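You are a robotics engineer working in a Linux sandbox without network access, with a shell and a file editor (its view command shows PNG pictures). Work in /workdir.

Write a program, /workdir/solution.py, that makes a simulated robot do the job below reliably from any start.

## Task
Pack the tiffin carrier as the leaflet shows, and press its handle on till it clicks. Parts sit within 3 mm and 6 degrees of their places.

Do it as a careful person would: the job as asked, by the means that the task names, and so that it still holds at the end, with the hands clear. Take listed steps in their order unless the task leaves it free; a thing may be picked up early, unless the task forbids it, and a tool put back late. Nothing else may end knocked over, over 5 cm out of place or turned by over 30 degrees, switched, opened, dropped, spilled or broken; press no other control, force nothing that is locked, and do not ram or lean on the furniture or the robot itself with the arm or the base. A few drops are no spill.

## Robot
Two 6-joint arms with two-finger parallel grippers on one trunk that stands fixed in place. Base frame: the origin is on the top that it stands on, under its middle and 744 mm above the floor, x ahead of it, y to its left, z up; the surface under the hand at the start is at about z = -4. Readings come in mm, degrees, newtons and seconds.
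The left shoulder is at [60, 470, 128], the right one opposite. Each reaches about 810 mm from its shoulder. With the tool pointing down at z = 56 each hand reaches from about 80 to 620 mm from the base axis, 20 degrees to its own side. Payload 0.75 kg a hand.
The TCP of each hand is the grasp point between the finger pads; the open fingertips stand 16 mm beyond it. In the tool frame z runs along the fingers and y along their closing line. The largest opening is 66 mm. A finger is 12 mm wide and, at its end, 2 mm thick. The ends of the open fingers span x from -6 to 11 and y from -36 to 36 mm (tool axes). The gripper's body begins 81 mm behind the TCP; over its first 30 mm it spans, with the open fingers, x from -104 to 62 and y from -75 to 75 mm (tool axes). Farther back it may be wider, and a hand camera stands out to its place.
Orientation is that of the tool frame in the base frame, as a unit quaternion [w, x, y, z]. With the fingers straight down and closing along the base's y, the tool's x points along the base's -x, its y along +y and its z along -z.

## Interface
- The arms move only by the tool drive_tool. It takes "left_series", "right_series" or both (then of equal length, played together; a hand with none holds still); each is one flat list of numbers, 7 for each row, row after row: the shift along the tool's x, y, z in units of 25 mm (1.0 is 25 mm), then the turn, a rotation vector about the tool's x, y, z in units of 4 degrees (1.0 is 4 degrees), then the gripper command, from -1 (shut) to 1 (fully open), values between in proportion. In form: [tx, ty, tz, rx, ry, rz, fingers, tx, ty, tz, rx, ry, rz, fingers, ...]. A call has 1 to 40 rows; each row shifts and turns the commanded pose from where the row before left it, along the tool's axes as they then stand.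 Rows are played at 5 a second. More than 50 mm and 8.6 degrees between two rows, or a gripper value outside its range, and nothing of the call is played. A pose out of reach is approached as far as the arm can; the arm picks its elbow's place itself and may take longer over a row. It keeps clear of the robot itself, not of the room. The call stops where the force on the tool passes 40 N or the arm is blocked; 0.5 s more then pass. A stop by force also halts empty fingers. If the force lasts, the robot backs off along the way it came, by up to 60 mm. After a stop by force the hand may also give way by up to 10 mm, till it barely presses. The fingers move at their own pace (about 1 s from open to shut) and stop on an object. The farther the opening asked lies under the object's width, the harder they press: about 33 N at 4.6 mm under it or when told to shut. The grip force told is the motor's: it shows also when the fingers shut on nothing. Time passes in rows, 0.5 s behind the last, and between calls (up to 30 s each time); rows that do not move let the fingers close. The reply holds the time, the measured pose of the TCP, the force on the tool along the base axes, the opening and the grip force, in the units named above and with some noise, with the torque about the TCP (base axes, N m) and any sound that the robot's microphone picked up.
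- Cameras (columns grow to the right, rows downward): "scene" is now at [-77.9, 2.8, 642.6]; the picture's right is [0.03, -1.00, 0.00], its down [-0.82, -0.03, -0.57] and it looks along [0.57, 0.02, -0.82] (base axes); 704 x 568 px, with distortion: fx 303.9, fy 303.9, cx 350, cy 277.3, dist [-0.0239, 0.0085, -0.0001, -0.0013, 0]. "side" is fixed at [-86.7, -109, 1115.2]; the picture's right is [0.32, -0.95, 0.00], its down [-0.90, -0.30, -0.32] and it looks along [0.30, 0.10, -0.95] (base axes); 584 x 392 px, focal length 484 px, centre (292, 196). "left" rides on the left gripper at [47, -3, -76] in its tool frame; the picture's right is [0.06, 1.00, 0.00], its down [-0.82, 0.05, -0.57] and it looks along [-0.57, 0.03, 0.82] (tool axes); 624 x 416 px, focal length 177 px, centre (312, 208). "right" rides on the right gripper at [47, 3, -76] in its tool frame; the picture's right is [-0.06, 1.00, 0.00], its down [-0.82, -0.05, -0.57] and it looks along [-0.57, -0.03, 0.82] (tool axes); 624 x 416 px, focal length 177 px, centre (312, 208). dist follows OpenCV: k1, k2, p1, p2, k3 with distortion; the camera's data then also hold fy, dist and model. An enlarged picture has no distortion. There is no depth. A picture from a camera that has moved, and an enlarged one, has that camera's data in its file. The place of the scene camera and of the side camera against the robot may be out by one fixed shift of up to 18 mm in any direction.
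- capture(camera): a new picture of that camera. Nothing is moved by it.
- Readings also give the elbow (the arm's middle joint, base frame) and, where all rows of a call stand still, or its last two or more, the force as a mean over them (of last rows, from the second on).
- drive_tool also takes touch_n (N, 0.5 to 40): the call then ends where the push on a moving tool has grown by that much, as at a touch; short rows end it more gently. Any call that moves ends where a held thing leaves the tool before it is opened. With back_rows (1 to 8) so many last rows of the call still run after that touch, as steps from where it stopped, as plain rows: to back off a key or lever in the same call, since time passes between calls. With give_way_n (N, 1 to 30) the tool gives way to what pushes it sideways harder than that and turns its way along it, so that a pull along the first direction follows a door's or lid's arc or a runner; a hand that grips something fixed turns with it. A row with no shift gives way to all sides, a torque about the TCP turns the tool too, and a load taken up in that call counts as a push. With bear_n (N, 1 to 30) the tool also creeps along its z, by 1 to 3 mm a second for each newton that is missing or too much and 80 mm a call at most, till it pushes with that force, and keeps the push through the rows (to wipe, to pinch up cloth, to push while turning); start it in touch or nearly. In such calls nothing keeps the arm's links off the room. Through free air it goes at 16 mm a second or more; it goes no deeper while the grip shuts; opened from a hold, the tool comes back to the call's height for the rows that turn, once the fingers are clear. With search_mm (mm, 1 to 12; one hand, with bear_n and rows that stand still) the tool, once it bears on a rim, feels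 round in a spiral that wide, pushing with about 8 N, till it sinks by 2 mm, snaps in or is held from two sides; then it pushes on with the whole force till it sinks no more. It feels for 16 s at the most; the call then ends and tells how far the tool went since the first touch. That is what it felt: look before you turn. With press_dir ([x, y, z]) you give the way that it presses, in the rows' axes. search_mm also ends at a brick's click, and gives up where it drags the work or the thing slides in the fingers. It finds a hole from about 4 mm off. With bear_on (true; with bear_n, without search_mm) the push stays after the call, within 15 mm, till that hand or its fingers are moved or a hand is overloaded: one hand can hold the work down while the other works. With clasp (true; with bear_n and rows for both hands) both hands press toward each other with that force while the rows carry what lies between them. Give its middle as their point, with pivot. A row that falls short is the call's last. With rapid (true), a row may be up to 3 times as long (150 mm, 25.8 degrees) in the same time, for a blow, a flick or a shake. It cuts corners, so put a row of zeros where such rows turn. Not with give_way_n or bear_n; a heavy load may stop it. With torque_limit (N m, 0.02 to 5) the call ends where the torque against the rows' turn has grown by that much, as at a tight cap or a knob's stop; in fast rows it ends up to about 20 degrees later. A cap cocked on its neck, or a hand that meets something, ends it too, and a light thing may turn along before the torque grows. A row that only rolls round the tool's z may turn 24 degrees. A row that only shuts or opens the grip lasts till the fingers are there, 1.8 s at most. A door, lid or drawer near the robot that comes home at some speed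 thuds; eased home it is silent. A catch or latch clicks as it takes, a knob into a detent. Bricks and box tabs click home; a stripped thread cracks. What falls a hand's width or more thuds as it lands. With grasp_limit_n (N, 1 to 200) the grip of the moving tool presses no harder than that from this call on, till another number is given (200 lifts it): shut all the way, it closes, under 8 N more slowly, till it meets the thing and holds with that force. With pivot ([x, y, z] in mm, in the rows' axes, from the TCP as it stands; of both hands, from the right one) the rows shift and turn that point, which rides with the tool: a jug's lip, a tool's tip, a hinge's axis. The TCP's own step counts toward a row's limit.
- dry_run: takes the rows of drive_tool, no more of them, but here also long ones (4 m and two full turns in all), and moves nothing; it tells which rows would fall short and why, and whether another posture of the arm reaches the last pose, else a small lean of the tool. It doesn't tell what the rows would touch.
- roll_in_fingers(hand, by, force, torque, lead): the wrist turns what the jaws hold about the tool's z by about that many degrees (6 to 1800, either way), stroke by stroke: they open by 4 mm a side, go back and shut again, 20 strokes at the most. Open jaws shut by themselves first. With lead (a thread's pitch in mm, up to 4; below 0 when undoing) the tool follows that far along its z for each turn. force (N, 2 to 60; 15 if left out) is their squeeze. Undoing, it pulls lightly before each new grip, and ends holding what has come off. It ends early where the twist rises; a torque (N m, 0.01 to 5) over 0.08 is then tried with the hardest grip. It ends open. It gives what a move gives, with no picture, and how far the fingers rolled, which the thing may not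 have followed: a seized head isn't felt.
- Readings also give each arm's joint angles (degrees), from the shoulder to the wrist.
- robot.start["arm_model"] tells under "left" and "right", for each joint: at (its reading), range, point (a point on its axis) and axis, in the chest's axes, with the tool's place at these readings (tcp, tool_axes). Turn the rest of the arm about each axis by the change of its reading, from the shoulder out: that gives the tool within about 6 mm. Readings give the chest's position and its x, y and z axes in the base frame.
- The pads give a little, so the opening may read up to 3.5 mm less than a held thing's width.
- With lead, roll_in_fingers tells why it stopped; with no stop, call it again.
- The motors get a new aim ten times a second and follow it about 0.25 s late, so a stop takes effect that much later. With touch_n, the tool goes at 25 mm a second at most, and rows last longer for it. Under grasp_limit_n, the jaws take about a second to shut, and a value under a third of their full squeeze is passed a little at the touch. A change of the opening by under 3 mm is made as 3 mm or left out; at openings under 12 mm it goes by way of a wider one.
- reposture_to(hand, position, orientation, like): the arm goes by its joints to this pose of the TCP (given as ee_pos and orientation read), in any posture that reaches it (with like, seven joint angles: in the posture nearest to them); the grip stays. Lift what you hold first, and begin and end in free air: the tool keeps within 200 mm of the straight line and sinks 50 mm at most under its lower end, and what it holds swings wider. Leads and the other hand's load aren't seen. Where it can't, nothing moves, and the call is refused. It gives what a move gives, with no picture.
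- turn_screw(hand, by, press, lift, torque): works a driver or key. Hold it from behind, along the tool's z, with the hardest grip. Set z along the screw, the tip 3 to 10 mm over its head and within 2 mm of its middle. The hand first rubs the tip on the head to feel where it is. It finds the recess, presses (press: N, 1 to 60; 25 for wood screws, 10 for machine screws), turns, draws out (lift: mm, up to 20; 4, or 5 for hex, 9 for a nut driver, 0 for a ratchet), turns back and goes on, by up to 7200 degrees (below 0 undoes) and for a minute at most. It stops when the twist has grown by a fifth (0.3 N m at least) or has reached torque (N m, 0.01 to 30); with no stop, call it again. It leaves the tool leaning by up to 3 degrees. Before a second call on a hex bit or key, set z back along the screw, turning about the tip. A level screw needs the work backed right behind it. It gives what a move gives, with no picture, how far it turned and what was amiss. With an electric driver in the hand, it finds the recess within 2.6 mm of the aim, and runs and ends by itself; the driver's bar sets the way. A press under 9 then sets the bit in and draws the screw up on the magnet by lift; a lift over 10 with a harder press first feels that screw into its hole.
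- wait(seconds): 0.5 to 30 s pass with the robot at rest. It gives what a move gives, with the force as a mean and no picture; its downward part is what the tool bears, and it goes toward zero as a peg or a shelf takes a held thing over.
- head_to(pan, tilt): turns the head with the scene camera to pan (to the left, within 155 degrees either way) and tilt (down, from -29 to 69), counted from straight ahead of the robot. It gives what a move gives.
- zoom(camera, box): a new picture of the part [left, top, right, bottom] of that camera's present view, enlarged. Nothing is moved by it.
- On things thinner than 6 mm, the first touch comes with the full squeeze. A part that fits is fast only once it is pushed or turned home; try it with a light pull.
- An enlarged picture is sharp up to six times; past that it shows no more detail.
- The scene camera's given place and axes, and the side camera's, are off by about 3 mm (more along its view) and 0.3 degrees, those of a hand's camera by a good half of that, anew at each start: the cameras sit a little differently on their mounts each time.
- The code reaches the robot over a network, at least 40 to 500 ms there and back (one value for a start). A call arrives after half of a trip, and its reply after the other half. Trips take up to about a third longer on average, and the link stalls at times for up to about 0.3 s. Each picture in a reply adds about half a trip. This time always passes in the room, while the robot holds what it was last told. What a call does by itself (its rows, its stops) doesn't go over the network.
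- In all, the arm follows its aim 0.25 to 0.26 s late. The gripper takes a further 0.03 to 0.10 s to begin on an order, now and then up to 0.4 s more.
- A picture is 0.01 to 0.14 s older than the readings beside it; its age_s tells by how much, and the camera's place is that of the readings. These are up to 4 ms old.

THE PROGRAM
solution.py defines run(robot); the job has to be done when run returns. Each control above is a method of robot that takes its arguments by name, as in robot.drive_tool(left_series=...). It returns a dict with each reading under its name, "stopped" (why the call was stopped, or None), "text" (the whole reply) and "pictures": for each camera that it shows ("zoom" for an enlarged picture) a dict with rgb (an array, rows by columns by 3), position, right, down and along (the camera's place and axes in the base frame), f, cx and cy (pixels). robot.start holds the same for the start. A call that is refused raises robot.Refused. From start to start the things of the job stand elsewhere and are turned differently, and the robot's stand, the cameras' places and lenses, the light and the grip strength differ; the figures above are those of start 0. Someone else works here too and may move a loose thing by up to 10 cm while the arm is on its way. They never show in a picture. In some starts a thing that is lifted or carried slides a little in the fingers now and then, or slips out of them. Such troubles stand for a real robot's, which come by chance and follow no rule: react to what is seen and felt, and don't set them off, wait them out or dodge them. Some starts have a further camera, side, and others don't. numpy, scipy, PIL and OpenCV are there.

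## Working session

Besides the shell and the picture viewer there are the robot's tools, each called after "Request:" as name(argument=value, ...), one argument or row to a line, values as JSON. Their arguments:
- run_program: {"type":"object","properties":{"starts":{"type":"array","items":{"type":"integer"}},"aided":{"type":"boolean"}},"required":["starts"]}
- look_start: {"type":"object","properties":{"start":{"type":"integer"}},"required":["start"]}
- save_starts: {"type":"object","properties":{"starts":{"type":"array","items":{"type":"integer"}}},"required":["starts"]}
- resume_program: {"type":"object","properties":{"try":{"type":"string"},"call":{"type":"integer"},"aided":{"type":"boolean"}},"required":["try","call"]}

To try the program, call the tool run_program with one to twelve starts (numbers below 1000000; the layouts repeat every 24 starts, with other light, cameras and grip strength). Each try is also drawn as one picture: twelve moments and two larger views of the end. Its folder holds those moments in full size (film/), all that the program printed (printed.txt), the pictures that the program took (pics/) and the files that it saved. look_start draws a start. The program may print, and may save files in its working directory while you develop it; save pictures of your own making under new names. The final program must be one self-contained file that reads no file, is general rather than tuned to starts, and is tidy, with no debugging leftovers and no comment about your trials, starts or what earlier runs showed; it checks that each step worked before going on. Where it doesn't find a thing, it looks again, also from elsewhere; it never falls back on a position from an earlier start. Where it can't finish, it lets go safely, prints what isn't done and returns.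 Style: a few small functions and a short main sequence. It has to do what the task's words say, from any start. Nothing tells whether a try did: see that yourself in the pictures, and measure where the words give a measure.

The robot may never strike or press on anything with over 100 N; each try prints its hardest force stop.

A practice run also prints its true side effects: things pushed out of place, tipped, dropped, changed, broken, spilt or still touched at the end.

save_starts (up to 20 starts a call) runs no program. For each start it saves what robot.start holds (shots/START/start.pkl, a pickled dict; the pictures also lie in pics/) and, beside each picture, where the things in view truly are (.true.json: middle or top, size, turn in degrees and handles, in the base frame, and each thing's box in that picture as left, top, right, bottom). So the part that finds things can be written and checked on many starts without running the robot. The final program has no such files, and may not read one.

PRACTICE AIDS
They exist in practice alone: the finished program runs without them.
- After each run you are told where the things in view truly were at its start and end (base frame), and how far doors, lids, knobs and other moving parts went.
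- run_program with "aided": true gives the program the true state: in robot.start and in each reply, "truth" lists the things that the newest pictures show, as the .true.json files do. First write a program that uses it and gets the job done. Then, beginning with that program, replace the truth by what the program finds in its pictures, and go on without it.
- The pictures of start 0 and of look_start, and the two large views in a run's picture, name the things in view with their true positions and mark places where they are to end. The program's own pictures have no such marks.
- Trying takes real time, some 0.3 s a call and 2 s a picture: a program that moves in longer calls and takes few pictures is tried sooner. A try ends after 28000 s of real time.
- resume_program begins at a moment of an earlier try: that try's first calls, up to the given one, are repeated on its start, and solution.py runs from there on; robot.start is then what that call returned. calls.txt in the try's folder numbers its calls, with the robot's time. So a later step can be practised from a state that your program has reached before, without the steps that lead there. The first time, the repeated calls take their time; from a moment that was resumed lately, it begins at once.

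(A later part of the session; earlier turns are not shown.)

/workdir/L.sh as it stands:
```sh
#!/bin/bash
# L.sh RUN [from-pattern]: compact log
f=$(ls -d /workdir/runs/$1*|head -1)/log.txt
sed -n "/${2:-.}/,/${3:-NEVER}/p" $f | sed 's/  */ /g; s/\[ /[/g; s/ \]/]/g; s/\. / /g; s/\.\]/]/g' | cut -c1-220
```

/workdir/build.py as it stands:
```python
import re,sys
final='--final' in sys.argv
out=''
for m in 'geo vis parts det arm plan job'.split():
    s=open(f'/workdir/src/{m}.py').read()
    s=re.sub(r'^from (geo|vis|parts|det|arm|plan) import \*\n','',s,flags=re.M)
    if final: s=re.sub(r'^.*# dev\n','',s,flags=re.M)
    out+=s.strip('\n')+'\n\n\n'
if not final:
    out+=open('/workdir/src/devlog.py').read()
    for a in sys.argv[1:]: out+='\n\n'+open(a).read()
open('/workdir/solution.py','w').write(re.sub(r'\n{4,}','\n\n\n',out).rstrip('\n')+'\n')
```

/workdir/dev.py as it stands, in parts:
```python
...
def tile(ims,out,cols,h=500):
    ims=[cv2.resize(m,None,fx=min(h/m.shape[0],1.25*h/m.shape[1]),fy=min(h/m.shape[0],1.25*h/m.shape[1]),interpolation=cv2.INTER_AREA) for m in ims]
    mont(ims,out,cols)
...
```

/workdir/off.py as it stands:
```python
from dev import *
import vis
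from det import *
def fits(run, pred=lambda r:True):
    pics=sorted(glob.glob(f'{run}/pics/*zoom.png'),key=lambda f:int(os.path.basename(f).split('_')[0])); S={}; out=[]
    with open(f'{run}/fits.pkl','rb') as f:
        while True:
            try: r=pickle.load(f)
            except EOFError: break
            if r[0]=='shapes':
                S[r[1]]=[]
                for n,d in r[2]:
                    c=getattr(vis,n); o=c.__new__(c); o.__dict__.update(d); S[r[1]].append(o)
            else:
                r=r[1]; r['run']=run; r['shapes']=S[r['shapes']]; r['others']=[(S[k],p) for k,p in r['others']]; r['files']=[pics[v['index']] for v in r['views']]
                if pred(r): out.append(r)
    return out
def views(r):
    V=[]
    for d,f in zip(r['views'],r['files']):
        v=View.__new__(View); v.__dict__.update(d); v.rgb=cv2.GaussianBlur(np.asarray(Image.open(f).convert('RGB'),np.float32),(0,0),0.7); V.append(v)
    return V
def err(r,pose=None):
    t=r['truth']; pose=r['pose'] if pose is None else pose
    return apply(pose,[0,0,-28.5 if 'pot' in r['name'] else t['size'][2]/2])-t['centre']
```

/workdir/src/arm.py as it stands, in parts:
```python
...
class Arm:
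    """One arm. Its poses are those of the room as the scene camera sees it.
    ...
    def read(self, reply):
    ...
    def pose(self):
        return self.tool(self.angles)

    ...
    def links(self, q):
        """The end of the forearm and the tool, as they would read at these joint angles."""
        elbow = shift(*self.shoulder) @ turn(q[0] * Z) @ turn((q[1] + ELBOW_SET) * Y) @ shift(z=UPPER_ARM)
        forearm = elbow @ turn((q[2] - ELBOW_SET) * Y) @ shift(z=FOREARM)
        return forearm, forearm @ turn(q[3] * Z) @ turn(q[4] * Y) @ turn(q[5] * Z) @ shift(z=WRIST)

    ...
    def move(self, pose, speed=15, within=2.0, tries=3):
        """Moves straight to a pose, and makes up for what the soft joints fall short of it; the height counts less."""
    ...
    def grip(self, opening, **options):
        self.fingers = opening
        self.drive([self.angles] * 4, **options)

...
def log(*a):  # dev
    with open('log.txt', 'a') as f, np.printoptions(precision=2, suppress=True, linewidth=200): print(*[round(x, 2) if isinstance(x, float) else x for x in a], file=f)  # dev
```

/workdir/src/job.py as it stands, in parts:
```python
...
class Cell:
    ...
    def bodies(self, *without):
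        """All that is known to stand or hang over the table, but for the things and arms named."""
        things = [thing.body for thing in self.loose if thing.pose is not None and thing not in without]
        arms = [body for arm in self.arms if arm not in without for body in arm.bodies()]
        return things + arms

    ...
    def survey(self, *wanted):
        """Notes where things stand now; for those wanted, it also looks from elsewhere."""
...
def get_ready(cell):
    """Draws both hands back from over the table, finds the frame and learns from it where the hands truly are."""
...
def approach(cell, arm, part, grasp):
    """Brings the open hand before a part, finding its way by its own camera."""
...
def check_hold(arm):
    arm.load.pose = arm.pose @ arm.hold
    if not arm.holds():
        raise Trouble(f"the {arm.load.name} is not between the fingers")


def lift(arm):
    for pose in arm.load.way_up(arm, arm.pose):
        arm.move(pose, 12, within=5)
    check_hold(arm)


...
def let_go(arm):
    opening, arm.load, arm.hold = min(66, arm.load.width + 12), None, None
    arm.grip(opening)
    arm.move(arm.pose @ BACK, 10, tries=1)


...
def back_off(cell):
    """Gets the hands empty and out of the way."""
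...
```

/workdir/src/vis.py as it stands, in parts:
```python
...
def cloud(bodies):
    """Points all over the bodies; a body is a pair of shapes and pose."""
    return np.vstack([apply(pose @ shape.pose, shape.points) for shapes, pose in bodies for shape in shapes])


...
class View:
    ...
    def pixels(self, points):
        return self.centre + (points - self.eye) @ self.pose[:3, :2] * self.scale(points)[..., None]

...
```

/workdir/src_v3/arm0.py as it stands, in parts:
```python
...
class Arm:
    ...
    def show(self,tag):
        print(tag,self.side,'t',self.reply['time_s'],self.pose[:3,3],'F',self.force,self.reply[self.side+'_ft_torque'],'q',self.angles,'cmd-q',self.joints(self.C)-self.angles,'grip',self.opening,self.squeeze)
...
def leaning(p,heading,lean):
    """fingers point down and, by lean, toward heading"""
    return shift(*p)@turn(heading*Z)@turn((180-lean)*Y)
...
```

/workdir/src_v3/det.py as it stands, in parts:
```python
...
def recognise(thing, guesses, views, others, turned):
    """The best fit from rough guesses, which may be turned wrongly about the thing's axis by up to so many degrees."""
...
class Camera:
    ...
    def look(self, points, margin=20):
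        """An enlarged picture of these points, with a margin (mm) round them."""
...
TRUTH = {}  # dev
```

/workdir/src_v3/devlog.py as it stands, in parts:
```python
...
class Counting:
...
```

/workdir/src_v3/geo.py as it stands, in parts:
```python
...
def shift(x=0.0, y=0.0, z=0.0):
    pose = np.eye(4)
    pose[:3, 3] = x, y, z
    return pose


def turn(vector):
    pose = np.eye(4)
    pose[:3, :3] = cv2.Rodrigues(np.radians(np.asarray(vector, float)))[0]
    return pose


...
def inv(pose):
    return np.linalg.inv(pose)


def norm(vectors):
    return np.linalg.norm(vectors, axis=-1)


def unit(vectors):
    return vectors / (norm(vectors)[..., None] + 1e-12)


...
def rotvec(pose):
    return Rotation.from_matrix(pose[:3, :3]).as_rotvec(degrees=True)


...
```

```bash
cd /workdir && cat > ih3.py <<'E'
import re,sys,glob,collections
from fr import *
A=Arm.__new__(Arm); A.shoulder=np.zeros(3)
br=lambda l:[np.array(x.split(),float) for x in re.findall(r'\[([-\d. e+]*)\]',l)]
S=collections.defaultdict(list)
for f in sorted(sum((glob.glob(f'runs/{a}*/log.txt') for a in sys.argv[1:]),[])):
    for seg in open(f).read().split('===== ')[1:]:
        m=re.match(r'(\w+) pot (\w+) \S+ lean (\S+) \[(.*)\] up (\w+)',seg)
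        if not m or 'inhand' not in seg: continue
        L=seg.split('  inhand')[0].split('\n'); q=br([l for l in L if l.startswith('travel '+m[2])][-1])[-1]; T=A.links(q)[1]
        c=br(seg.split('  inhand')[1].split('\n')[0])[2]; h=unit(T[:3,2]*[1,1,0]); y=np.cross(Z,h); g=np.array(m[4].split(),float); s=-np.sign(g[0]*g[1])
        H=[float(l.split()[1]) for l in L if l.startswith('  hold')]
        S[m[1],float(m[3]),m[5]].append('%.0f/%.0f/%.0f'%(-c@y,s*c@h,s*c[2])+'(%.1f>%.1f)'%(H[0],H[-1]))
for k in sorted(S): print(*k,' '.join(S[k]))
E
python3 ih3.py 016 017 018 019 020 021
```

```text
blue 36.0 False 1/-1/1(4.3>4.3)
blue 36.0 True -0/3/-4(3.2>3.2) 0/1/0(4.3>4.3) 0/3/-3(4.2>3.8) -0/0/-0(4.2>4.2) -0/0/1(4.1>4.1) 0/3/-4(3.2>3.2) 0/1/1(4.3>4.3) 0/0/1(4.2>4.2) -0/1/-0(4.2>4.2) 0/-0/4(4.0>4.0) 0/-0/2(4.3>4.3) 0/1/-1(4.3>4.3) -0/2/5(4.0>4.0) 2/0/-3(4.0>3.8) -0/1/-2(3.9>3.9) -0/1/0(4.2>4.2) 2/0/-2(4.1>3.7) -0/1/1(4.1>4.1) 0/1/-2(4.0>4.0) 0/1/1(4.2>4.2) -0/0/2(3.2>3.2) 0/2/0(3.1>3.1) 1/0/1(4.3>4.1) 2/1/0(4.1>4.0) -0/-0/1(4.1>4.1) -0/0/2(4.1>4.1) -0/1/-0(4.2>4.0)
blue 42.0 True 3/0/0(4.9>4.3) -1/3/-3(3.6>3.5) 0/-1/3(4.4>4.4) 1/5/-1(4.3>3.9)
blue 48.0 False 4/-2/1(3.9>3.3)
blue 48.0 True 1/-0/9(5.6>5.6) 0/2/3(3.5>3.4) 4/-0/-0(5.2>4.4)
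blue 54.0 True 1/2/7(6.1>6.1) 4/0/-0(5.3>4.4) 5/3/-2(5.0>3.6)
green 42.0 True 0/-1/-2(4.1>4.1)
green 48.0 True -0/3/-3(4.0>3.6) 11/-0/-3(5.8>3.7) 1/-1/9(6.1>6.0) 1/-1/5(5.4>5.4) 3/4/-2(4.8>3.6) -0/3/-2(4.2>3.8) 1/3/4(3.5>3.5) 1/-0/9(5.7>5.7) 1/-0/9(5.9>5.6) -0/1/-1(4.6>4.3) 1/3/-2(4.3>3.8) 6/0/-0(5.6>4.3) 3/0/-0(5.0>4.3) 1/-0/2(4.8>4.4) 3/0/-1(4.4>4.0) 1/0/10(5.1>5.1) 2/-0/0(4.7>4.4) 3/4/-2(4.4>3.7) -0/-0/11(5.2>4.9) 5/0/0(5.4>4.3) 2/0/2(5.5>5.2) 1/0/1(4.7>4.4) 4/0/-4(4.1>3.1) 3/0/0(5.0>4.2) 3/1/-0(5.1>4.3) 1/-0/7(5.2>4.8) 2/4/-2(4.4>3.8) 0/-0/5(4.9>4.6) -1/3/-2(3.9>3.7)
green 54.0 True 1/-1/2(6.4>6.2) 0/1/-1(4.6>4.6) 1/2/-3(3.8>3.8) 7/2/-6(5.9>4.2) 1/0/1(6.3>5.9) 5/3/-3(5.2>3.5) 2/-1/6(6.2>5.9) 1/-1/7(5.5>5.5) 3/-1/8(5.5>5.1) 2/-1/9(6.6>6.2) 1/-1/10(6.2>6.2) 4/0/1(3.6>3.4) 4/3/-2(4.7>3.6) 10/4/-1(6.4>3.6) 7/3/-2(5.6>3.6) 6/3/-2(5.6>3.6) 5/3/-2(5.6>3.6) 7/3/-2(6.0>3.6) 6/3/-2(5.6>3.6) 6/4/-1(5.6>3.6) 9/3/-2(5.6>3.2) 10/2/-4(5.8>3.0)
pink 36.0 False 1/-1/0(4.6>4.5)
pink 36.0 True 1/4/-3(3.4>3.4) -0/1/-0(4.1>4.0) -0/3/-3(3.6>3.6) -1/1/1(3.8>3.8) 1/0/2(4.0>4.0) 3/-1/2(4.0>3.8) 4/1/-2(4.0>3.6) 0/-0/3(4.0>4.0) 1/-0/0(3.9>3.9) -0/2/1(4.0>4.0) -0/1/1(4.0>4.0) -0/1/0(4.0>4.0) -0/1/0(4.0>3.9) -0/1/-2(4.0>4.0)
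pink 42.0 True -0/1/-1(3.9>3.9)
pink 48.0 False 5/0/-8(2.9>2.6) 1/0/-7(3.4>3.4) 3/0/-1(3.5>3.0)
pink 48.0 True 1/-0/6(4.3>4.3) 1/4/-2(3.4>3.4) -0/1/11(4.9>4.9) 0/1/4(5.0>5.0) -0/-0/3(4.8>4.8) 2/1/1(3.3>3.1)
pink 54.0 False 3/1/-7(4.5>3.8) 3/1/-7(5.2>3.8) 2/-0/-7(3.8>3.8) 3/0/-7(4.5>3.8) 5/1/-7(5.2>3.8)
pink 54.0 True 1/0/0(6.0>5.9) 1/3/-3(3.5>3.5) 5/2/-4(4.9>3.1) 1/2/2(3.5>3.5) 7/3/3(4.7>3.4) 0/0/9(5.5>5.5) 5/4/4(4.7>3.4) 1/0/10(5.5>5.1) 4/1/-0(5.0>4.3) 4/2/-2(4.5>3.4) 6/2/2(4.3>3.2)
yellow 36.0 False 2/-2/-10(2.7>2.7) 1/-0/-7(2.7>2.7) 1/0/-2(3.8>3.8) -1/-1/-7(2.8>2.8) -0/-1/-2(2.5>2.5) 0/0/-1(4.1>4.1) -1/-1/-2(3.8>3.8) 0/-2/-8(4.1>2.6) 2/1/-0(3.2>2.6)
yellow 42.0 False 1/-2/-1(4.0>4.0) 2/-1/-4(3.8>3.2)
yellow 42.0 True -0/2/-3(3.8>3.5) -0/1/-1(4.2>4.2) 0/0/10(4.9>4.9) 0/0/-0(4.3>4.3) 1/-0/2(4.5>4.5) 1/0/1(4.5>4.5) 0/1/1(4.3>4.3) 0/0/-0(4.3>4.3)
yellow 48.0 False 5/1/-1(6.0>4.0) 0/-2/-1(4.1>4.1)
yellow 48.0 True 2/4/-2(4.2>3.8) 0/-1/3(4.3>4.3) 3/1/-1(4.9>4.2) 2/-1/4(5.1>5.1) 1/3/-1(4.6>4.2) 5/-1/0(4.8>4.4) -0/1/-0(4.4>4.4) 1/4/0(4.8>4.4) 1/-0/4(4.9>4.9) 5/0/-0(5.4>4.4) 1/1/-1(4.3>4.2) 1/-1/0(4.6>4.3) 2/-1/1(5.0>4.8) -0/3/-2(3.8>3.6) 4/-1/1(5.2>4.4) 6/2/-3(5.0>3.3)
yellow 54.0 True 4/2/-3(5.0>3.6) 5/3/-2(5.5>3.6) 2/-2/7(5.9>5.5)
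```

```bash
cd /workdir && cat > ih4.py <<'E'
import re,sys,glob,collections
from fr import *
A=Arm.__new__(Arm); A.shoulder=np.zeros(3)
br=lambda l:[np.array(x.split(),float) for x in re.findall(r'\[([-\d. e+]*)\]',l)]
S=collections.defaultdict(list)
for f in sorted(sum((glob.glob(f'runs/{a}*/log.txt') for a in sys.argv[1:]),[])):
    for seg in open(f).read().split('===== ')[1:]:
        m=re.match(r'(\w+) pot (\w+) \S+ lean (\S+) \[(.*)\] up (\w+)',seg)
        if not m or 'inhand' not in seg or '  hold' not in seg: continue
        L=seg.split('  inhand')[0].split('\n'); tr=[l for l in L if l.startswith('travel '+m[2])]; T=A.links(br(tr[-1])[-1])[1]; h0=unit(A.links(br(tr[0])[-1])[1][:3,2]*[1,1,0])
        c=br(seg.split('  inhand')[1].split('\n')[0])[2]; h=unit(T[:3,2]*[1,1,0]); y=np.cross(Z,h); g=np.array(m[4].split(),float); s=-np.sign(g[0]*g[1])
        H=[float(l.split()[1]) for l in L if l.startswith('  hold')]; e=br(seg.split('  hold')[0].split('\n')[-2])[0]
        S[float(m[3]),m[5]].append((e[2],e@h0,s*e@np.cross(Z,h0),H[0],H[-1],-c@y,s*c@h,s*c[2],s))
for k in sorted(S):
    v=np.array(S[k]); print(k,len(v),'mean',v.mean(0).round(1),'sd',v.std(0).round(1))
    if len(v)>15:
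        M=np.c_[np.ones(len(v)),v[:,:3]]
        for nm,b in (('open',v[:,3]),('pitch',v[:,5]),('yaw',v[:,7]),('p+y',v[:,5]+v[:,7])):
            c=np.linalg.lstsq(M,b,rcond=None)[0]; print('   ',nm,'const,z,fwd,side',c,(M@c-b).std().round(2))
E
python3 ih4.py 016 017 018 019 020 021; ls runs/021_start66/film | head -3
```

```text
(36.0, 'False') 11 mean [-0.3 -0.1 -0.   3.5  3.3  0.4 -0.7 -3.5 -0.1] sd [1.  0.6 0.4 0.7 0.7 0.9 0.9 3.5 1. ]
(36.0, 'True') 41 mean [-0.1  0.   0.2  4.   3.9  0.3  0.9  0.1 -0.2] sd [0.8 0.6 0.5 0.3 0.3 1.  1.1 2.  1. ]
    open const,z,fwd,side [ 4.01  0.15 -0.   -0.12] 0.29
    pitch const,z,fwd,side [ 0.31  0.01  0.6  -0.05] 0.93
    yaw const,z,fwd,side [ 0.15 -0.23 -1.4  -0.09] 1.88
    p+y const,z,fwd,side [ 0.45 -0.22 -0.8  -0.14] 2.08
(42.0, 'False') 2 mean [ 0.9  0.  -0.2  3.9  3.6  1.3 -1.5 -2.5 -1. ] sd [0.8 0.7 0.4 0.1 0.4 0.6 0.3 1.9 0. ]
(42.0, 'True') 14 mean [ 0.2 -0.2  0.3  4.3  4.2  0.4  0.8  0.4 -0.7] sd [0.9 0.5 0.6 0.4 0.4 0.8 1.4 3.  0.7]
(48.0, 'False') 6 mean [-0.3  0.2  0.   4.   3.4  3.1 -0.5 -2.8  0. ] sd [1.  0.5 0.7 1.  0.5 1.7 1.1 3.4 1. ]
(48.0, 'True') 54 mean [-0.3  0.   0.   4.8  4.3  1.8  0.9  1.6  0.3] sd [1.1 0.6 0.6 0.6 0.7 2.1 1.6 4.  0.9]
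    open const,z,fwd,side [ 4.65 -0.31 -0.07  0.03] 0.54
    pitch const,z,fwd,side [ 1.71 -0.37  0.51 -0.47] 2.03
    yaw const,z,fwd,side [ 1.18 -1.39 -2.49  1.26] 3.27
    p+y const,z,fwd,side [ 2.89 -1.76 -1.98  0.78] 2.93
(54.0, 'False') 5 mean [ 0.9 -0.4 -0.5  4.6  3.8  3.   0.9 -7.   1. ] sd [0.6 0.5 0.3 0.5 0.  1.  0.7 0.2 0. ]
(54.0, 'True') 39 mean [-0.3 -0.  -0.   5.3  4.3  4.   1.6  1.   0.7] sd [0.7 0.5 0.6 0.8 1.1 2.7 1.7 4.4 0.7]
    open const,z,fwd,side [ 5.26 -0.25  0.41  0.41] 0.74
    pitch const,z,fwd,side [ 3.87 -0.51  0.83  0.97] 2.61
    yaw const,z,fwd,side [ 0.71 -0.93 -1.64 -0.71] 4.21
    p+y const,z,fwd,side [ 4.58 -1.44 -0.81  0.26] 3.4
00_0s.png
01_20s.png
02_60s.png
```

```bash
cd /workdir && cat > t17.py <<'E'
from off import *
ims=[]
for run,n in [a.split(':') for a in sys.argv[1:]]:
    r=fits('runs/'+run,lambda r:r['n']==int(n))[0]; v=views(r)[0]
    tool=min((p for s,p in r['others'][-4::2]),key=lambda p:norm((p-r['pose'])[:3,3])); u,w=v.pixels(tool[:3,3])
    im=np.asarray(Image.open(r['files'][0]).convert('RGB')); ims.append(cv2.resize((255*(cv2.getRectSubPix(im,(260,200),(float(u),float(w)))/255)**0.55).astype(np.uint8),None,fx=2,fy=2,interpolation=cv2.INTER_CUBIC)[::-1,::-1])
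tile(ims,'a.png',3,400)
E
sed -i '1a import sys' t17.py; grep -h "track green" runs/021_start53/log.txt | cut -d' ' -f1 | tr '\n' ' '; grep -h "track green" runs/018_start42/log.txt | cut -d' ' -f1 | tr '\n' ' '; python3 t17.py 021_start66:46 021_start66:54 021_start53:56 021_start53:66 018_start42:$(grep -h "track green" runs/018_start42/log.txt | cut -d' ' -f1 | tr -d '#' | head -1) 018_start42:$(grep -h "track green" runs/018_start42/log.txt | cut -d' ' -f1 | tr -d '#' | sed -n 5p)
```

```text
#48 #57 #59 #61 #63 #65 #67 #69 #71 #44 #46 #48 #50 #52 #54 #56 #58 
```

View /workdir/a.png

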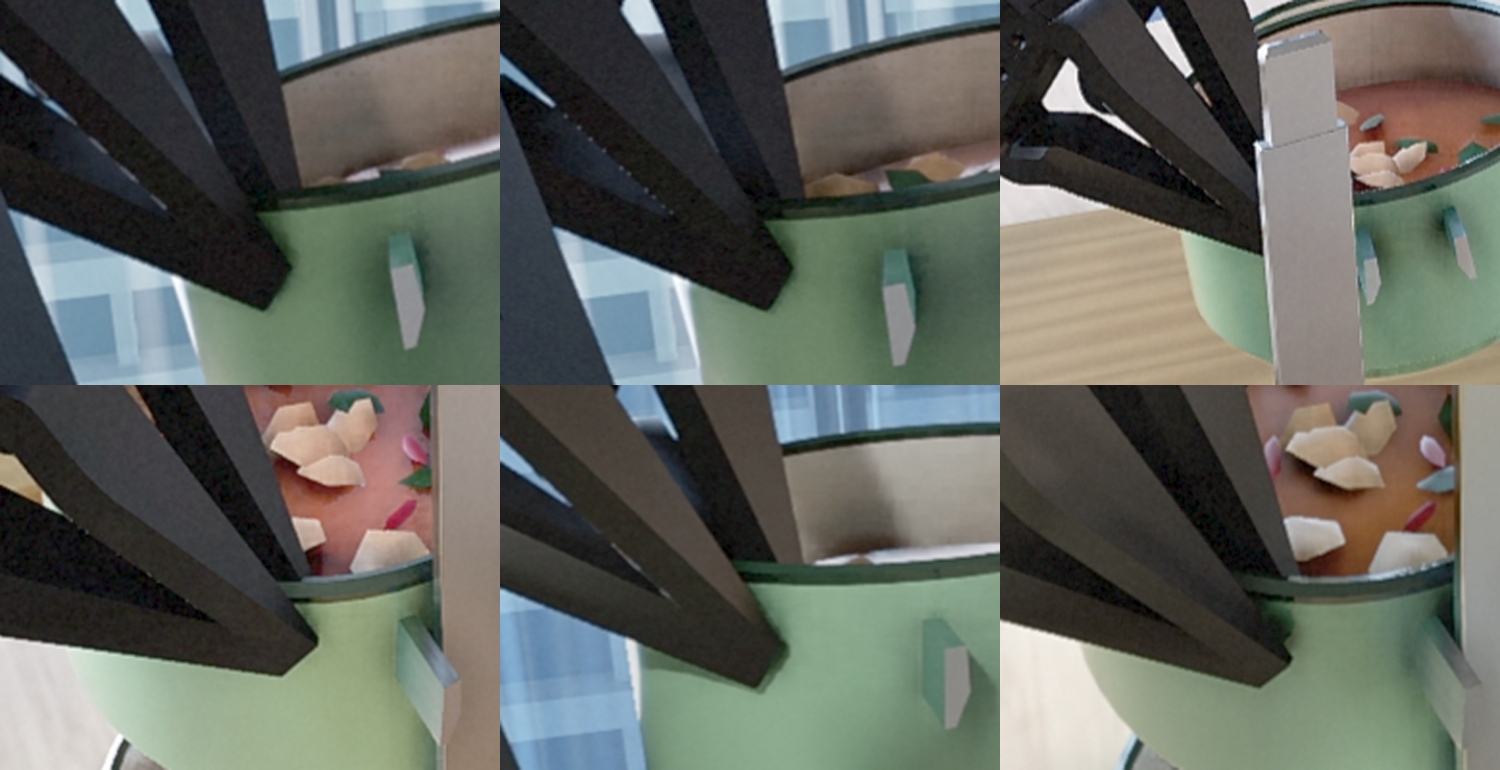

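```bash
cd /workdir && cat > x5.py <<'E'
def run(robot):
    cell = Cell(Counting(robot)); get_ready(cell); arm = cell.arms[0]; part = cell.parts[1]
    combos = [(48,-1,1.5),(54,-1,1.5)]+list(product([48],(1,3,5),(0.5,3)))+list(product([54],(2,4,6),(0.5,3,5.5)))+list(product([60],(4,6,8),(1,4)))
    cell.survey(part); home = part.pose
    for lean, z, behind in combos:
        try:
            cell.survey(part)
            tool = shift(*part.pose[:3, 3]) @ turn(-135 * Z) @ leaning((53.5, -behind, z), 90, lean); grasp = inv(part.pose) @ tool
            approach(cell, arm, part, grasp); part.home = shift(*(home - part.pose)[:2, 3]) @ part.pose
            arm.move(tool, 8, within=0.8); e = (arm.pose - tool)[2, 3]
            arm.load, arm.hold = part, inv(arm.pose) @ part.pose
            arm.grip(0); o = arm.opening; lift(arm); up = arm.pose
            arm.move(shift(-40, 40, 20) @ up, 30, tries=1); arm.move(up, 30, tries=1); check_hold(arm)
            fit = recognise(part, [part.pose], [arm.camera.look(cloud([part.body]), 20)], cell.bodies(part), 20); show('held', part, fit)
            c = rotvec(fit.pose @ inv(part.pose)); h = unit(arm.pose[:3, 2] * [1, 1, 0])
            log('EXP', lean, z, behind, 'dz %.1f open %.1f>%.1f pitch %.1f roll %.1f yaw %.1f sup %.2f' % (e, o, arm.opening, -c @ np.cross(Z, h), c @ h, c[2], fit.support), TRUTH['green tiffin pot']['tilt'])
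            arm.hold = inv(arm.pose) @ fit.pose
            arm.move(part.home @ inv(arm.hold), 10, tries=2); part.pose = part.home; let_go(arm)
        except Trouble as t: log('EXP', lean, z, behind, t)
        back_off(cell)
E
python3 build.py x5.py
```

```text
(no output)
```

Request:
run_program(
  starts=[66,53,1],
  aided=true,
)

```text
start 66: the program ran to its end; ended at 236 s after 156 calls; force stops 0; side effects: none; picture: runs/022_start66/film.png
truly, at the start (base frame, mm): tiffin frame middle [409.0, -67.0, 128.0], turned -80.0 degrees; yellow tiffin pot middle [412.0, -481.0, 36.0], turned 168.0 degrees; green tiffin pot middle [417.0, 157.0, 36.0], turned -111.0 degrees; blue tiffin pot middle [440.0, -287.0, 36.0], turned -68.0 degrees; pink tiffin pot middle [297.0, 358.0, 36.0], turned 41.0 degrees; chilli sauce cup middle [432.0, 279.0, 25.0], turned 32.0 degrees; tiffin lid middle [195.0, -302.0, 26.0], turned -44.0 degrees; carrying handle middle [265.0, 195.0, 36.0], turned -21.0 degrees; tiffin parts board middle [362.0, 248.0, 3.0], turned -111.0 degrees; tiffin leaflet middle [621.0, -61.0, 131.0], turned -93.0 degrees; tiffin parts board middle [384.0, -375.0, 3.0], turned -68.0 degrees
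truly, at the end (base frame, mm): tiffin frame middle [409.0, -67.0, 128.0], turned -80.0 degrees; yellow tiffin pot middle [412.0, -481.0, 36.0], turned 168.0 degrees; green tiffin pot middle [416.0, 156.0, 36.0], turned -99.0 degrees; blue tiffin pot middle [440.0, -287.0, 36.0], turned -68.0 degrees; pink tiffin pot middle [297.0, 358.0, 36.0], turned 41.0 degrees; chilli sauce cup middle [432.0, 279.0, 25.0], turned 32.0 degrees; tiffin lid middle [195.0, -302.0, 26.0], turned -44.0 degrees; carrying handle middle [265.0, 195.0, 36.0], turned -21.0 degrees; tiffin parts board middle [384.0, -375.0, 3.0], turned -68.0 degrees; tiffin parts board middle [362.0, 248.0, 3.0], turned -111.0 degrees

start 53: the program ran to its end; ended at 784 s after 518 calls; force stops 0; side effects: pinto green on the floor; picture: runs/022_start53/film.png
truly, at the start (base frame, mm): tiffin frame middle [371.0, -80.0, 129.0], turned -91.0 degrees; yellow tiffin pot middle [248.0, -477.0, 37.0], turned -65.0 degrees; green tiffin pot middle [451.0, 145.0, 37.0], turned -104.0 degrees; blue tiffin pot middle [410.0, -371.0, 37.0], turned 140.0 degrees; pink tiffin pot middle [535.0, 317.0, 37.0], turned -89.0 degrees; chilli sauce cup middle [490.0, 2.0, 15.0], turned -87.0 degrees; tiffin lid middle [200.0, -252.0, 26.0], turned 13.0 degrees; carrying handle middle [296.0, 163.0, 37.0], turned -14.0 degrees; tiffin parts board middle [384.0, 228.0, 3.0], turned -104.0 degrees; tiffin parts board middle [351.0, -348.0, 3.0], turned -80.0 degrees; tiffin leaflet middle [621.0, -85.0, 131.0], turned -91.0 degrees
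truly, at the end (base frame, mm): tiffin frame middle [371.0, -82.0, 129.0], turned -91.0 degrees; yellow tiffin pot middle [248.0, -477.0, 37.0], turned -65.0 degrees; green tiffin pot middle [-182.0, 828.0, -713.0], turned -62.0 degrees; blue tiffin pot middle [410.0, -371.0, 37.0], turned 140.0 degrees; pink tiffin pot middle [535.0, 317.0, 37.0], turned -89.0 degrees; chilli sauce cup middle [490.0, 2.0, 15.0], turned -87.0 degrees; tiffin lid middle [200.0, -252.0, 26.0], turned 13.0 degrees; carrying handle middle [292.0, 164.0, 37.0], turned -14.0 degrees; tiffin parts board middle [351.0, -348.0, 3.0], turned -80.0 degrees; tiffin parts board middle [385.0, 229.0, 3.0], turned -104.0 degrees

start 1: the program ran to its end; ended at 501 s after 263 calls; force stops 0; side effects: none; picture: runs/022_start1/film.png
truly, at the start (base frame, mm): tiffin frame middle [380.0, 15.0, 124.0], turned -91.0 degrees; yellow tiffin pot middle [272.0, -433.0, 32.0], turned 4.0 degrees; green tiffin pot middle [414.0, 226.0, 32.0], turned -95.0 degrees; blue tiffin pot middle [357.0, -154.0, 32.0], turned -74.0 degrees; pink tiffin pot middle [226.0, 434.0, 32.0], turned 65.0 degrees; chilli sauce cup middle [431.0, 391.0, 20.0], turned -52.0 degrees; tiffin lid middle [165.0, -149.0, 18.0], turned -111.0 degrees; carrying handle middle [258.0, 221.0, 32.0], turned -5.0 degrees; tiffin parts board middle [363.0, -261.0, -2.0], turned -72.0 degrees; tiffin parts board middle [336.0, 299.0, -2.0], turned -95.0 degrees; tiffin leaflet middle [604.0, 38.0, 126.0], turned -86.0 degrees
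truly, at the end (base frame, mm): tiffin frame middle [380.0, 15.0, 124.0], turned -91.0 degrees; yellow tiffin pot middle [272.0, -433.0, 32.0], turned 4.0 degrees; green tiffin pot middle [416.0, 225.0, 32.0], turned -90.0 degrees; blue tiffin pot middle [357.0, -154.0, 32.0], turned -74.0 degrees; pink tiffin pot middle [226.0, 434.0, 32.0], turned 65.0 degrees; chilli sauce cup middle [431.0, 391.0, 20.0], turned -52.0 degrees; tiffin lid middle [165.0, -149.0, 18.0], turned -111.0 degrees; carrying handle middle [258.0, 221.0, 32.0], turned -5.0 degrees; tiffin parts board middle [336.0, 299.0, -2.0], turned -95.0 degrees; tiffin parts board middle [363.0, -261.0, -2.0], turned -72.0 degrees
```

```bash
cd /workdir && for s in 66 53 1; do echo == $s; grep "EXP\|TEXT" runs/022_start$s/log.txt | cut -c1-100; done
```

```text
== 66
EXP 48 -1 1.5 dz -0.3 open 5.2>5.2 pitch 0.6 roll -0.5 yaw -21.1 sup 0.58 1
EXP 54 -1 1.5 dz 0.2 open 6.0>5.6 pitch 1.9 roll -0.5 yaw 16.0 sup 0.64 2
EXP 48 1 0.5 the left arm has no clear way
EXP 48 1 3 the left arm has no clear way
EXP 48 3 0.5 the left arm has no clear way
EXP 48 3 3 the left arm has no clear way
EXP 48 5 0.5 the left arm has no clear way
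EXP 48 5 3 the left arm has no clear way
EXP 54 2 0.5 the left arm has no clear way
EXP 54 2 3 the left arm has no clear way
EXP 54 2 5.5 the left arm has no clear way
EXP 54 4 0.5 the left arm has no clear way
EXP 54 4 3 the left arm has no clear way
EXP 54 4 5.5 the left arm has no clear way
EXP 54 6 0.5 the left arm has no clear way
EXP 54 6 3 the left arm has no clear way
EXP 54 6 5.5 the left arm has no clear way
EXP 60 4 1 the left arm has no clear way
EXP 60 4 4 the left arm has no clear way
EXP 60 6 1 the left arm has no clear way
EXP 60 6 4 the left arm has no clear way
EXP 60 8 1 the left arm has no clear way
EXP 60 8 4 the left arm has no clear way
== 53
EXP 48 -1 1.5 the left arm is held back
EXP 54 -1 1.5 the left arm has no clear way
EXP 48 1 0.5 dz 0.0 open 4.3>4.3 pitch 0.5 roll -0.6 yaw 8.0 sup 0.68 2
EXP 48 1 3 dz -1.2 open 5.0>5.0 pitch 1.2 roll -0.1 yaw -17.6 sup 0.64 1
  TEXT stopped in row 5 (left hand): the held thing left the tool; the commanded pose is now the mea
EXP 48 3 0.5 the left arm was stopped: stopped in row 5 (left hand): the held thing left the tool; t
  TEXT stopped in row 11 (left hand): the held thing left the tool; the commanded pose is now the me
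EXP 48 3 3 the left arm was stopped: stopped in row 11 (left hand): the held thing left the tool; th
EXP 48 5 0.5 dz 0.4 open 3.4>3.6 pitch 1.6 roll -1.4 yaw 11.4 sup 0.68 3
EXP 48 5 3 dz -0.2 open 3.1>3.1 pitch -0.2 roll -0.5 yaw -0.4 sup 0.64 2
EXP 54 2 0.5 the green pot is not between the fingers
EXP 54 2 3 the green pot is not to be seen
EXP 54 2 5.5 the green pot is not to be seen
EXP 54 4 0.5 the green pot is not to be seen
  TEXT heard: thud, thud, thud
  TEXT stopped in row 34 (left hand): the held thing left the tool; the commanded pose is now the me
EXP 54 4 3 the green pot is not to be seen
EXP 54 4 5.5 the green pot is not to be seen
EXP 54 6 0.5 the green pot is not to be seen
EXP 54 6 3 the green pot is not to be seen
EXP 54 6 5.5 the green pot is not to be seen
EXP 60 4 1 the green pot is not to be seen
EXP 60 4 4 the green pot is not to be seen
EXP 60 6 1 the green pot is not to be seen
EXP 60 6 4 the green pot is not to be seen
EXP 60 8 1 the green pot is not to be seen
EXP 60 8 4 the green pot is not to be seen
== 1
EXP 48 -1 1.5 dz 0.1 open 4.4>4.4 pitch 0.7 roll 1.7 yaw 16.0 sup 0.54 2
EXP 54 -1 1.5 dz 1.7 open 4.6>4.4 pitch -0.8 roll 0.5 yaw -14.0 sup 0.46 1
EXP 54 -1 1.5 the left arm is held back
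EXP 48 1 0.5 dz -0.1 open 3.6>3.4 pitch -0.3 roll 0.8 yaw -19.0 sup 0.53 2
EXP 48 1 3 dz 2.4 open 3.4>3.4 pitch 0.0 roll 2.4 yaw 8.9 sup 0.58 2
EXP 48 3 0.5 dz 2.7 open 3.8>3.8 pitch -0.3 roll -0.3 yaw 8.0 sup 0.63 1
EXP 48 3 3 dz -0.9 open 4.4>4.4 pitch -0.5 roll 1.0 yaw 20.8 sup 0.59 1
EXP 48 5 0.5 dz -0.9 open 4.4>4.4 pitch -0.4 roll 0.3 yaw -1.7 sup 0.57 1
EXP 48 5 3 dz -0.3 open 4.2>4.2 pitch -0.5 roll 0.3 yaw -1.1 sup 0.57 1
EXP 54 2 0.5 dz -0.1 open 5.3>5.3 pitch -0.3 roll -0.4 yaw -18.8 sup 0.49 1
EXP 54 2 3 the left arm has no clear way
EXP 54 2 5.5 the left arm has no clear way
EXP 54 4 0.5 the left arm has no clear way
EXP 54 4 3 the left arm has no clear way
EXP 54 4 5.5 the left arm has no clear way
EXP 54 6 0.5 the left arm has no clear way
EXP 54 6 3 the left arm has no clear way
EXP 54 6 5.5 the left arm has no clear way
EXP 60 4 1 the left arm has no clear way
EXP 60 4 4 the left arm has no clear way
EXP 60 6 1 the left arm has no clear way
EXP 60 6 4 the left arm has no clear way
EXP 60 8 1 the left arm has no clear way
EXP 60 8 4 the left arm has no clear way
```

```bash
cd /workdir && ./L.sh 022_start53 "EXP 48 5 3" "thud" | grep -v "mend\|inspect" | cut -c1-175 | head -40
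```

```text
EXP 48 5 3 dz -0.2 open 3.1>3.1 pitch -0.2 roll -0.5 yaw -0.4 sup 0.64 2
 move left [-0.7 -0.21 1.72] [1.03 1.17 -0.53] [0.17 -0.28 -1.04 89.43 4.12 -89.02] [-0.6, -0.7, 3.2]
 move left [0.03 -1 3.12] [-0.77 -1.33 1.07] [-0.85 -0.36 0.6 15.67 -1.18 -16.58] [7.1, -7.0, -3.5]
travel left [330 470 300] risk 0.13 [-47.02 -1.65 127.14 23.15 7.07 -23.86] [0.59 -17.61 95.62 0.13 101.85 0.42]
travel left [379.7 151.84 111.34] risk 0.95 [1.5 -16.96 95.33 -0.75 101.69 1.62] [-45.88 0.23 132.84 173.33 7.25 -174.09]
#44 sight green pot sup 0.74 [(326, 0.75)] [1.92 1.42 0.98] [-0.08 -0.07 -0.04] | true [449 146 37] -121.0 0 err [7 2 1.6] 0.0
 move left [-0.16 0.13 0.52] [0.35 -0.45 -0.46] [0.02 -0.1 0.06 0.34 0.03 0.41] [-9.7, 1.1, 3.5]
#45 sight green pot sup 0.69 [(276, 0.69)] [0.23 0.57 0.15] [0.24 -0.1 0.09] | true [449 146 37] -121.0 0 err [8.6 3.2 2.6] 0.4
 move left [1.02 -1.66 0.68] [-0.35 0.55 0.43] [-0.05 0.14 -0.53 -0.41 -0.53 -0.39] [-6.6, 5.9, 1.7]
 move left [-1.45 0.33 0.4] [0.04 -0.16 -0.46] [0.03 -0.22 0.32 1.62 0.15 -1.19] [7.6, -6.1, -5.1]
 move left [-0.34 0.03 1.6] [-0.4 -0.03 -0.02] [0.06 -0.23 0.17 1.18 0.22 -1.33] [-5.6, 3.5, 0.5]
 move left [0.01 -1.84 -2.41] [-1.03 -0.5 -0.76] [0.27 0.42 0.68 -14.08 2.29 14.34] [-0.7, -1.0, -10.6]
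 hold 17.3 32.3 449.5
EXP 54 2 0.5 the green pot is not between the fingers
 hold 17.3 32.9 451.0
 hold 17.3 32.9 451.0
 move left [-1.24 1.23 0.53] [-0.23 -0.27 -0.18] [0.09 -0.41 0.52 -1.46 0.46 1.63] [7.8, -7.8, -4.4]
travel left [330 470 300] risk 0.85 [-45.54 -10.07 126 176.65 -8.37 -178.2] [-0.02 -17.95 96.14 0.27 101.83 -0.18]
EXP 54 2 3 the green pot is not to be seen
 move left [-5.06 3.98 5.88] [-0.88 -0.87 -0.4] [0.11 -1.88 1 -4.29 0.33 4.49] [6.6, -6.8, -2.4]
travel left [330 470 300] risk 0.75 [-45.76 -25.85 134.66 174.81 -6.23 -178.16] [-0.02 -17.95 96.14 0.27 101.83 -0.18]
EXP 54 2 5.5 the green pot is not to be seen
 move left [-5.07 3.34 7.75] [-0.68 -0.93 -0.57] [0.15 -1.8 0.14 -4.05 -0.57 4.4] [7.3, -6.6, -0.5]
travel left [330 470 300] risk 0.76 [-45.76 -40.66 138.74 174.25 -8.76 -176.96] [-0.02 -17.95 96.14 0.27 101.83 -0.18]
EXP 54 4 0.5 the green pot is not to be seen
 move left [-5.01 1.7 7.8] [-1.01 -0.95 -0.68] [-0.02 -1.26 -0.18 -4.42 -0.09 4.43] [4.8, -6.4, 1.4]
travel left [330 470 300] risk 0.74 [-45.91 -54.62 141.82 174.6 -8.53 -177.11] [-0.02 -17.95 96.14 0.27 101.83 -0.18]
 TEXT heard: thud, thud, thud
```

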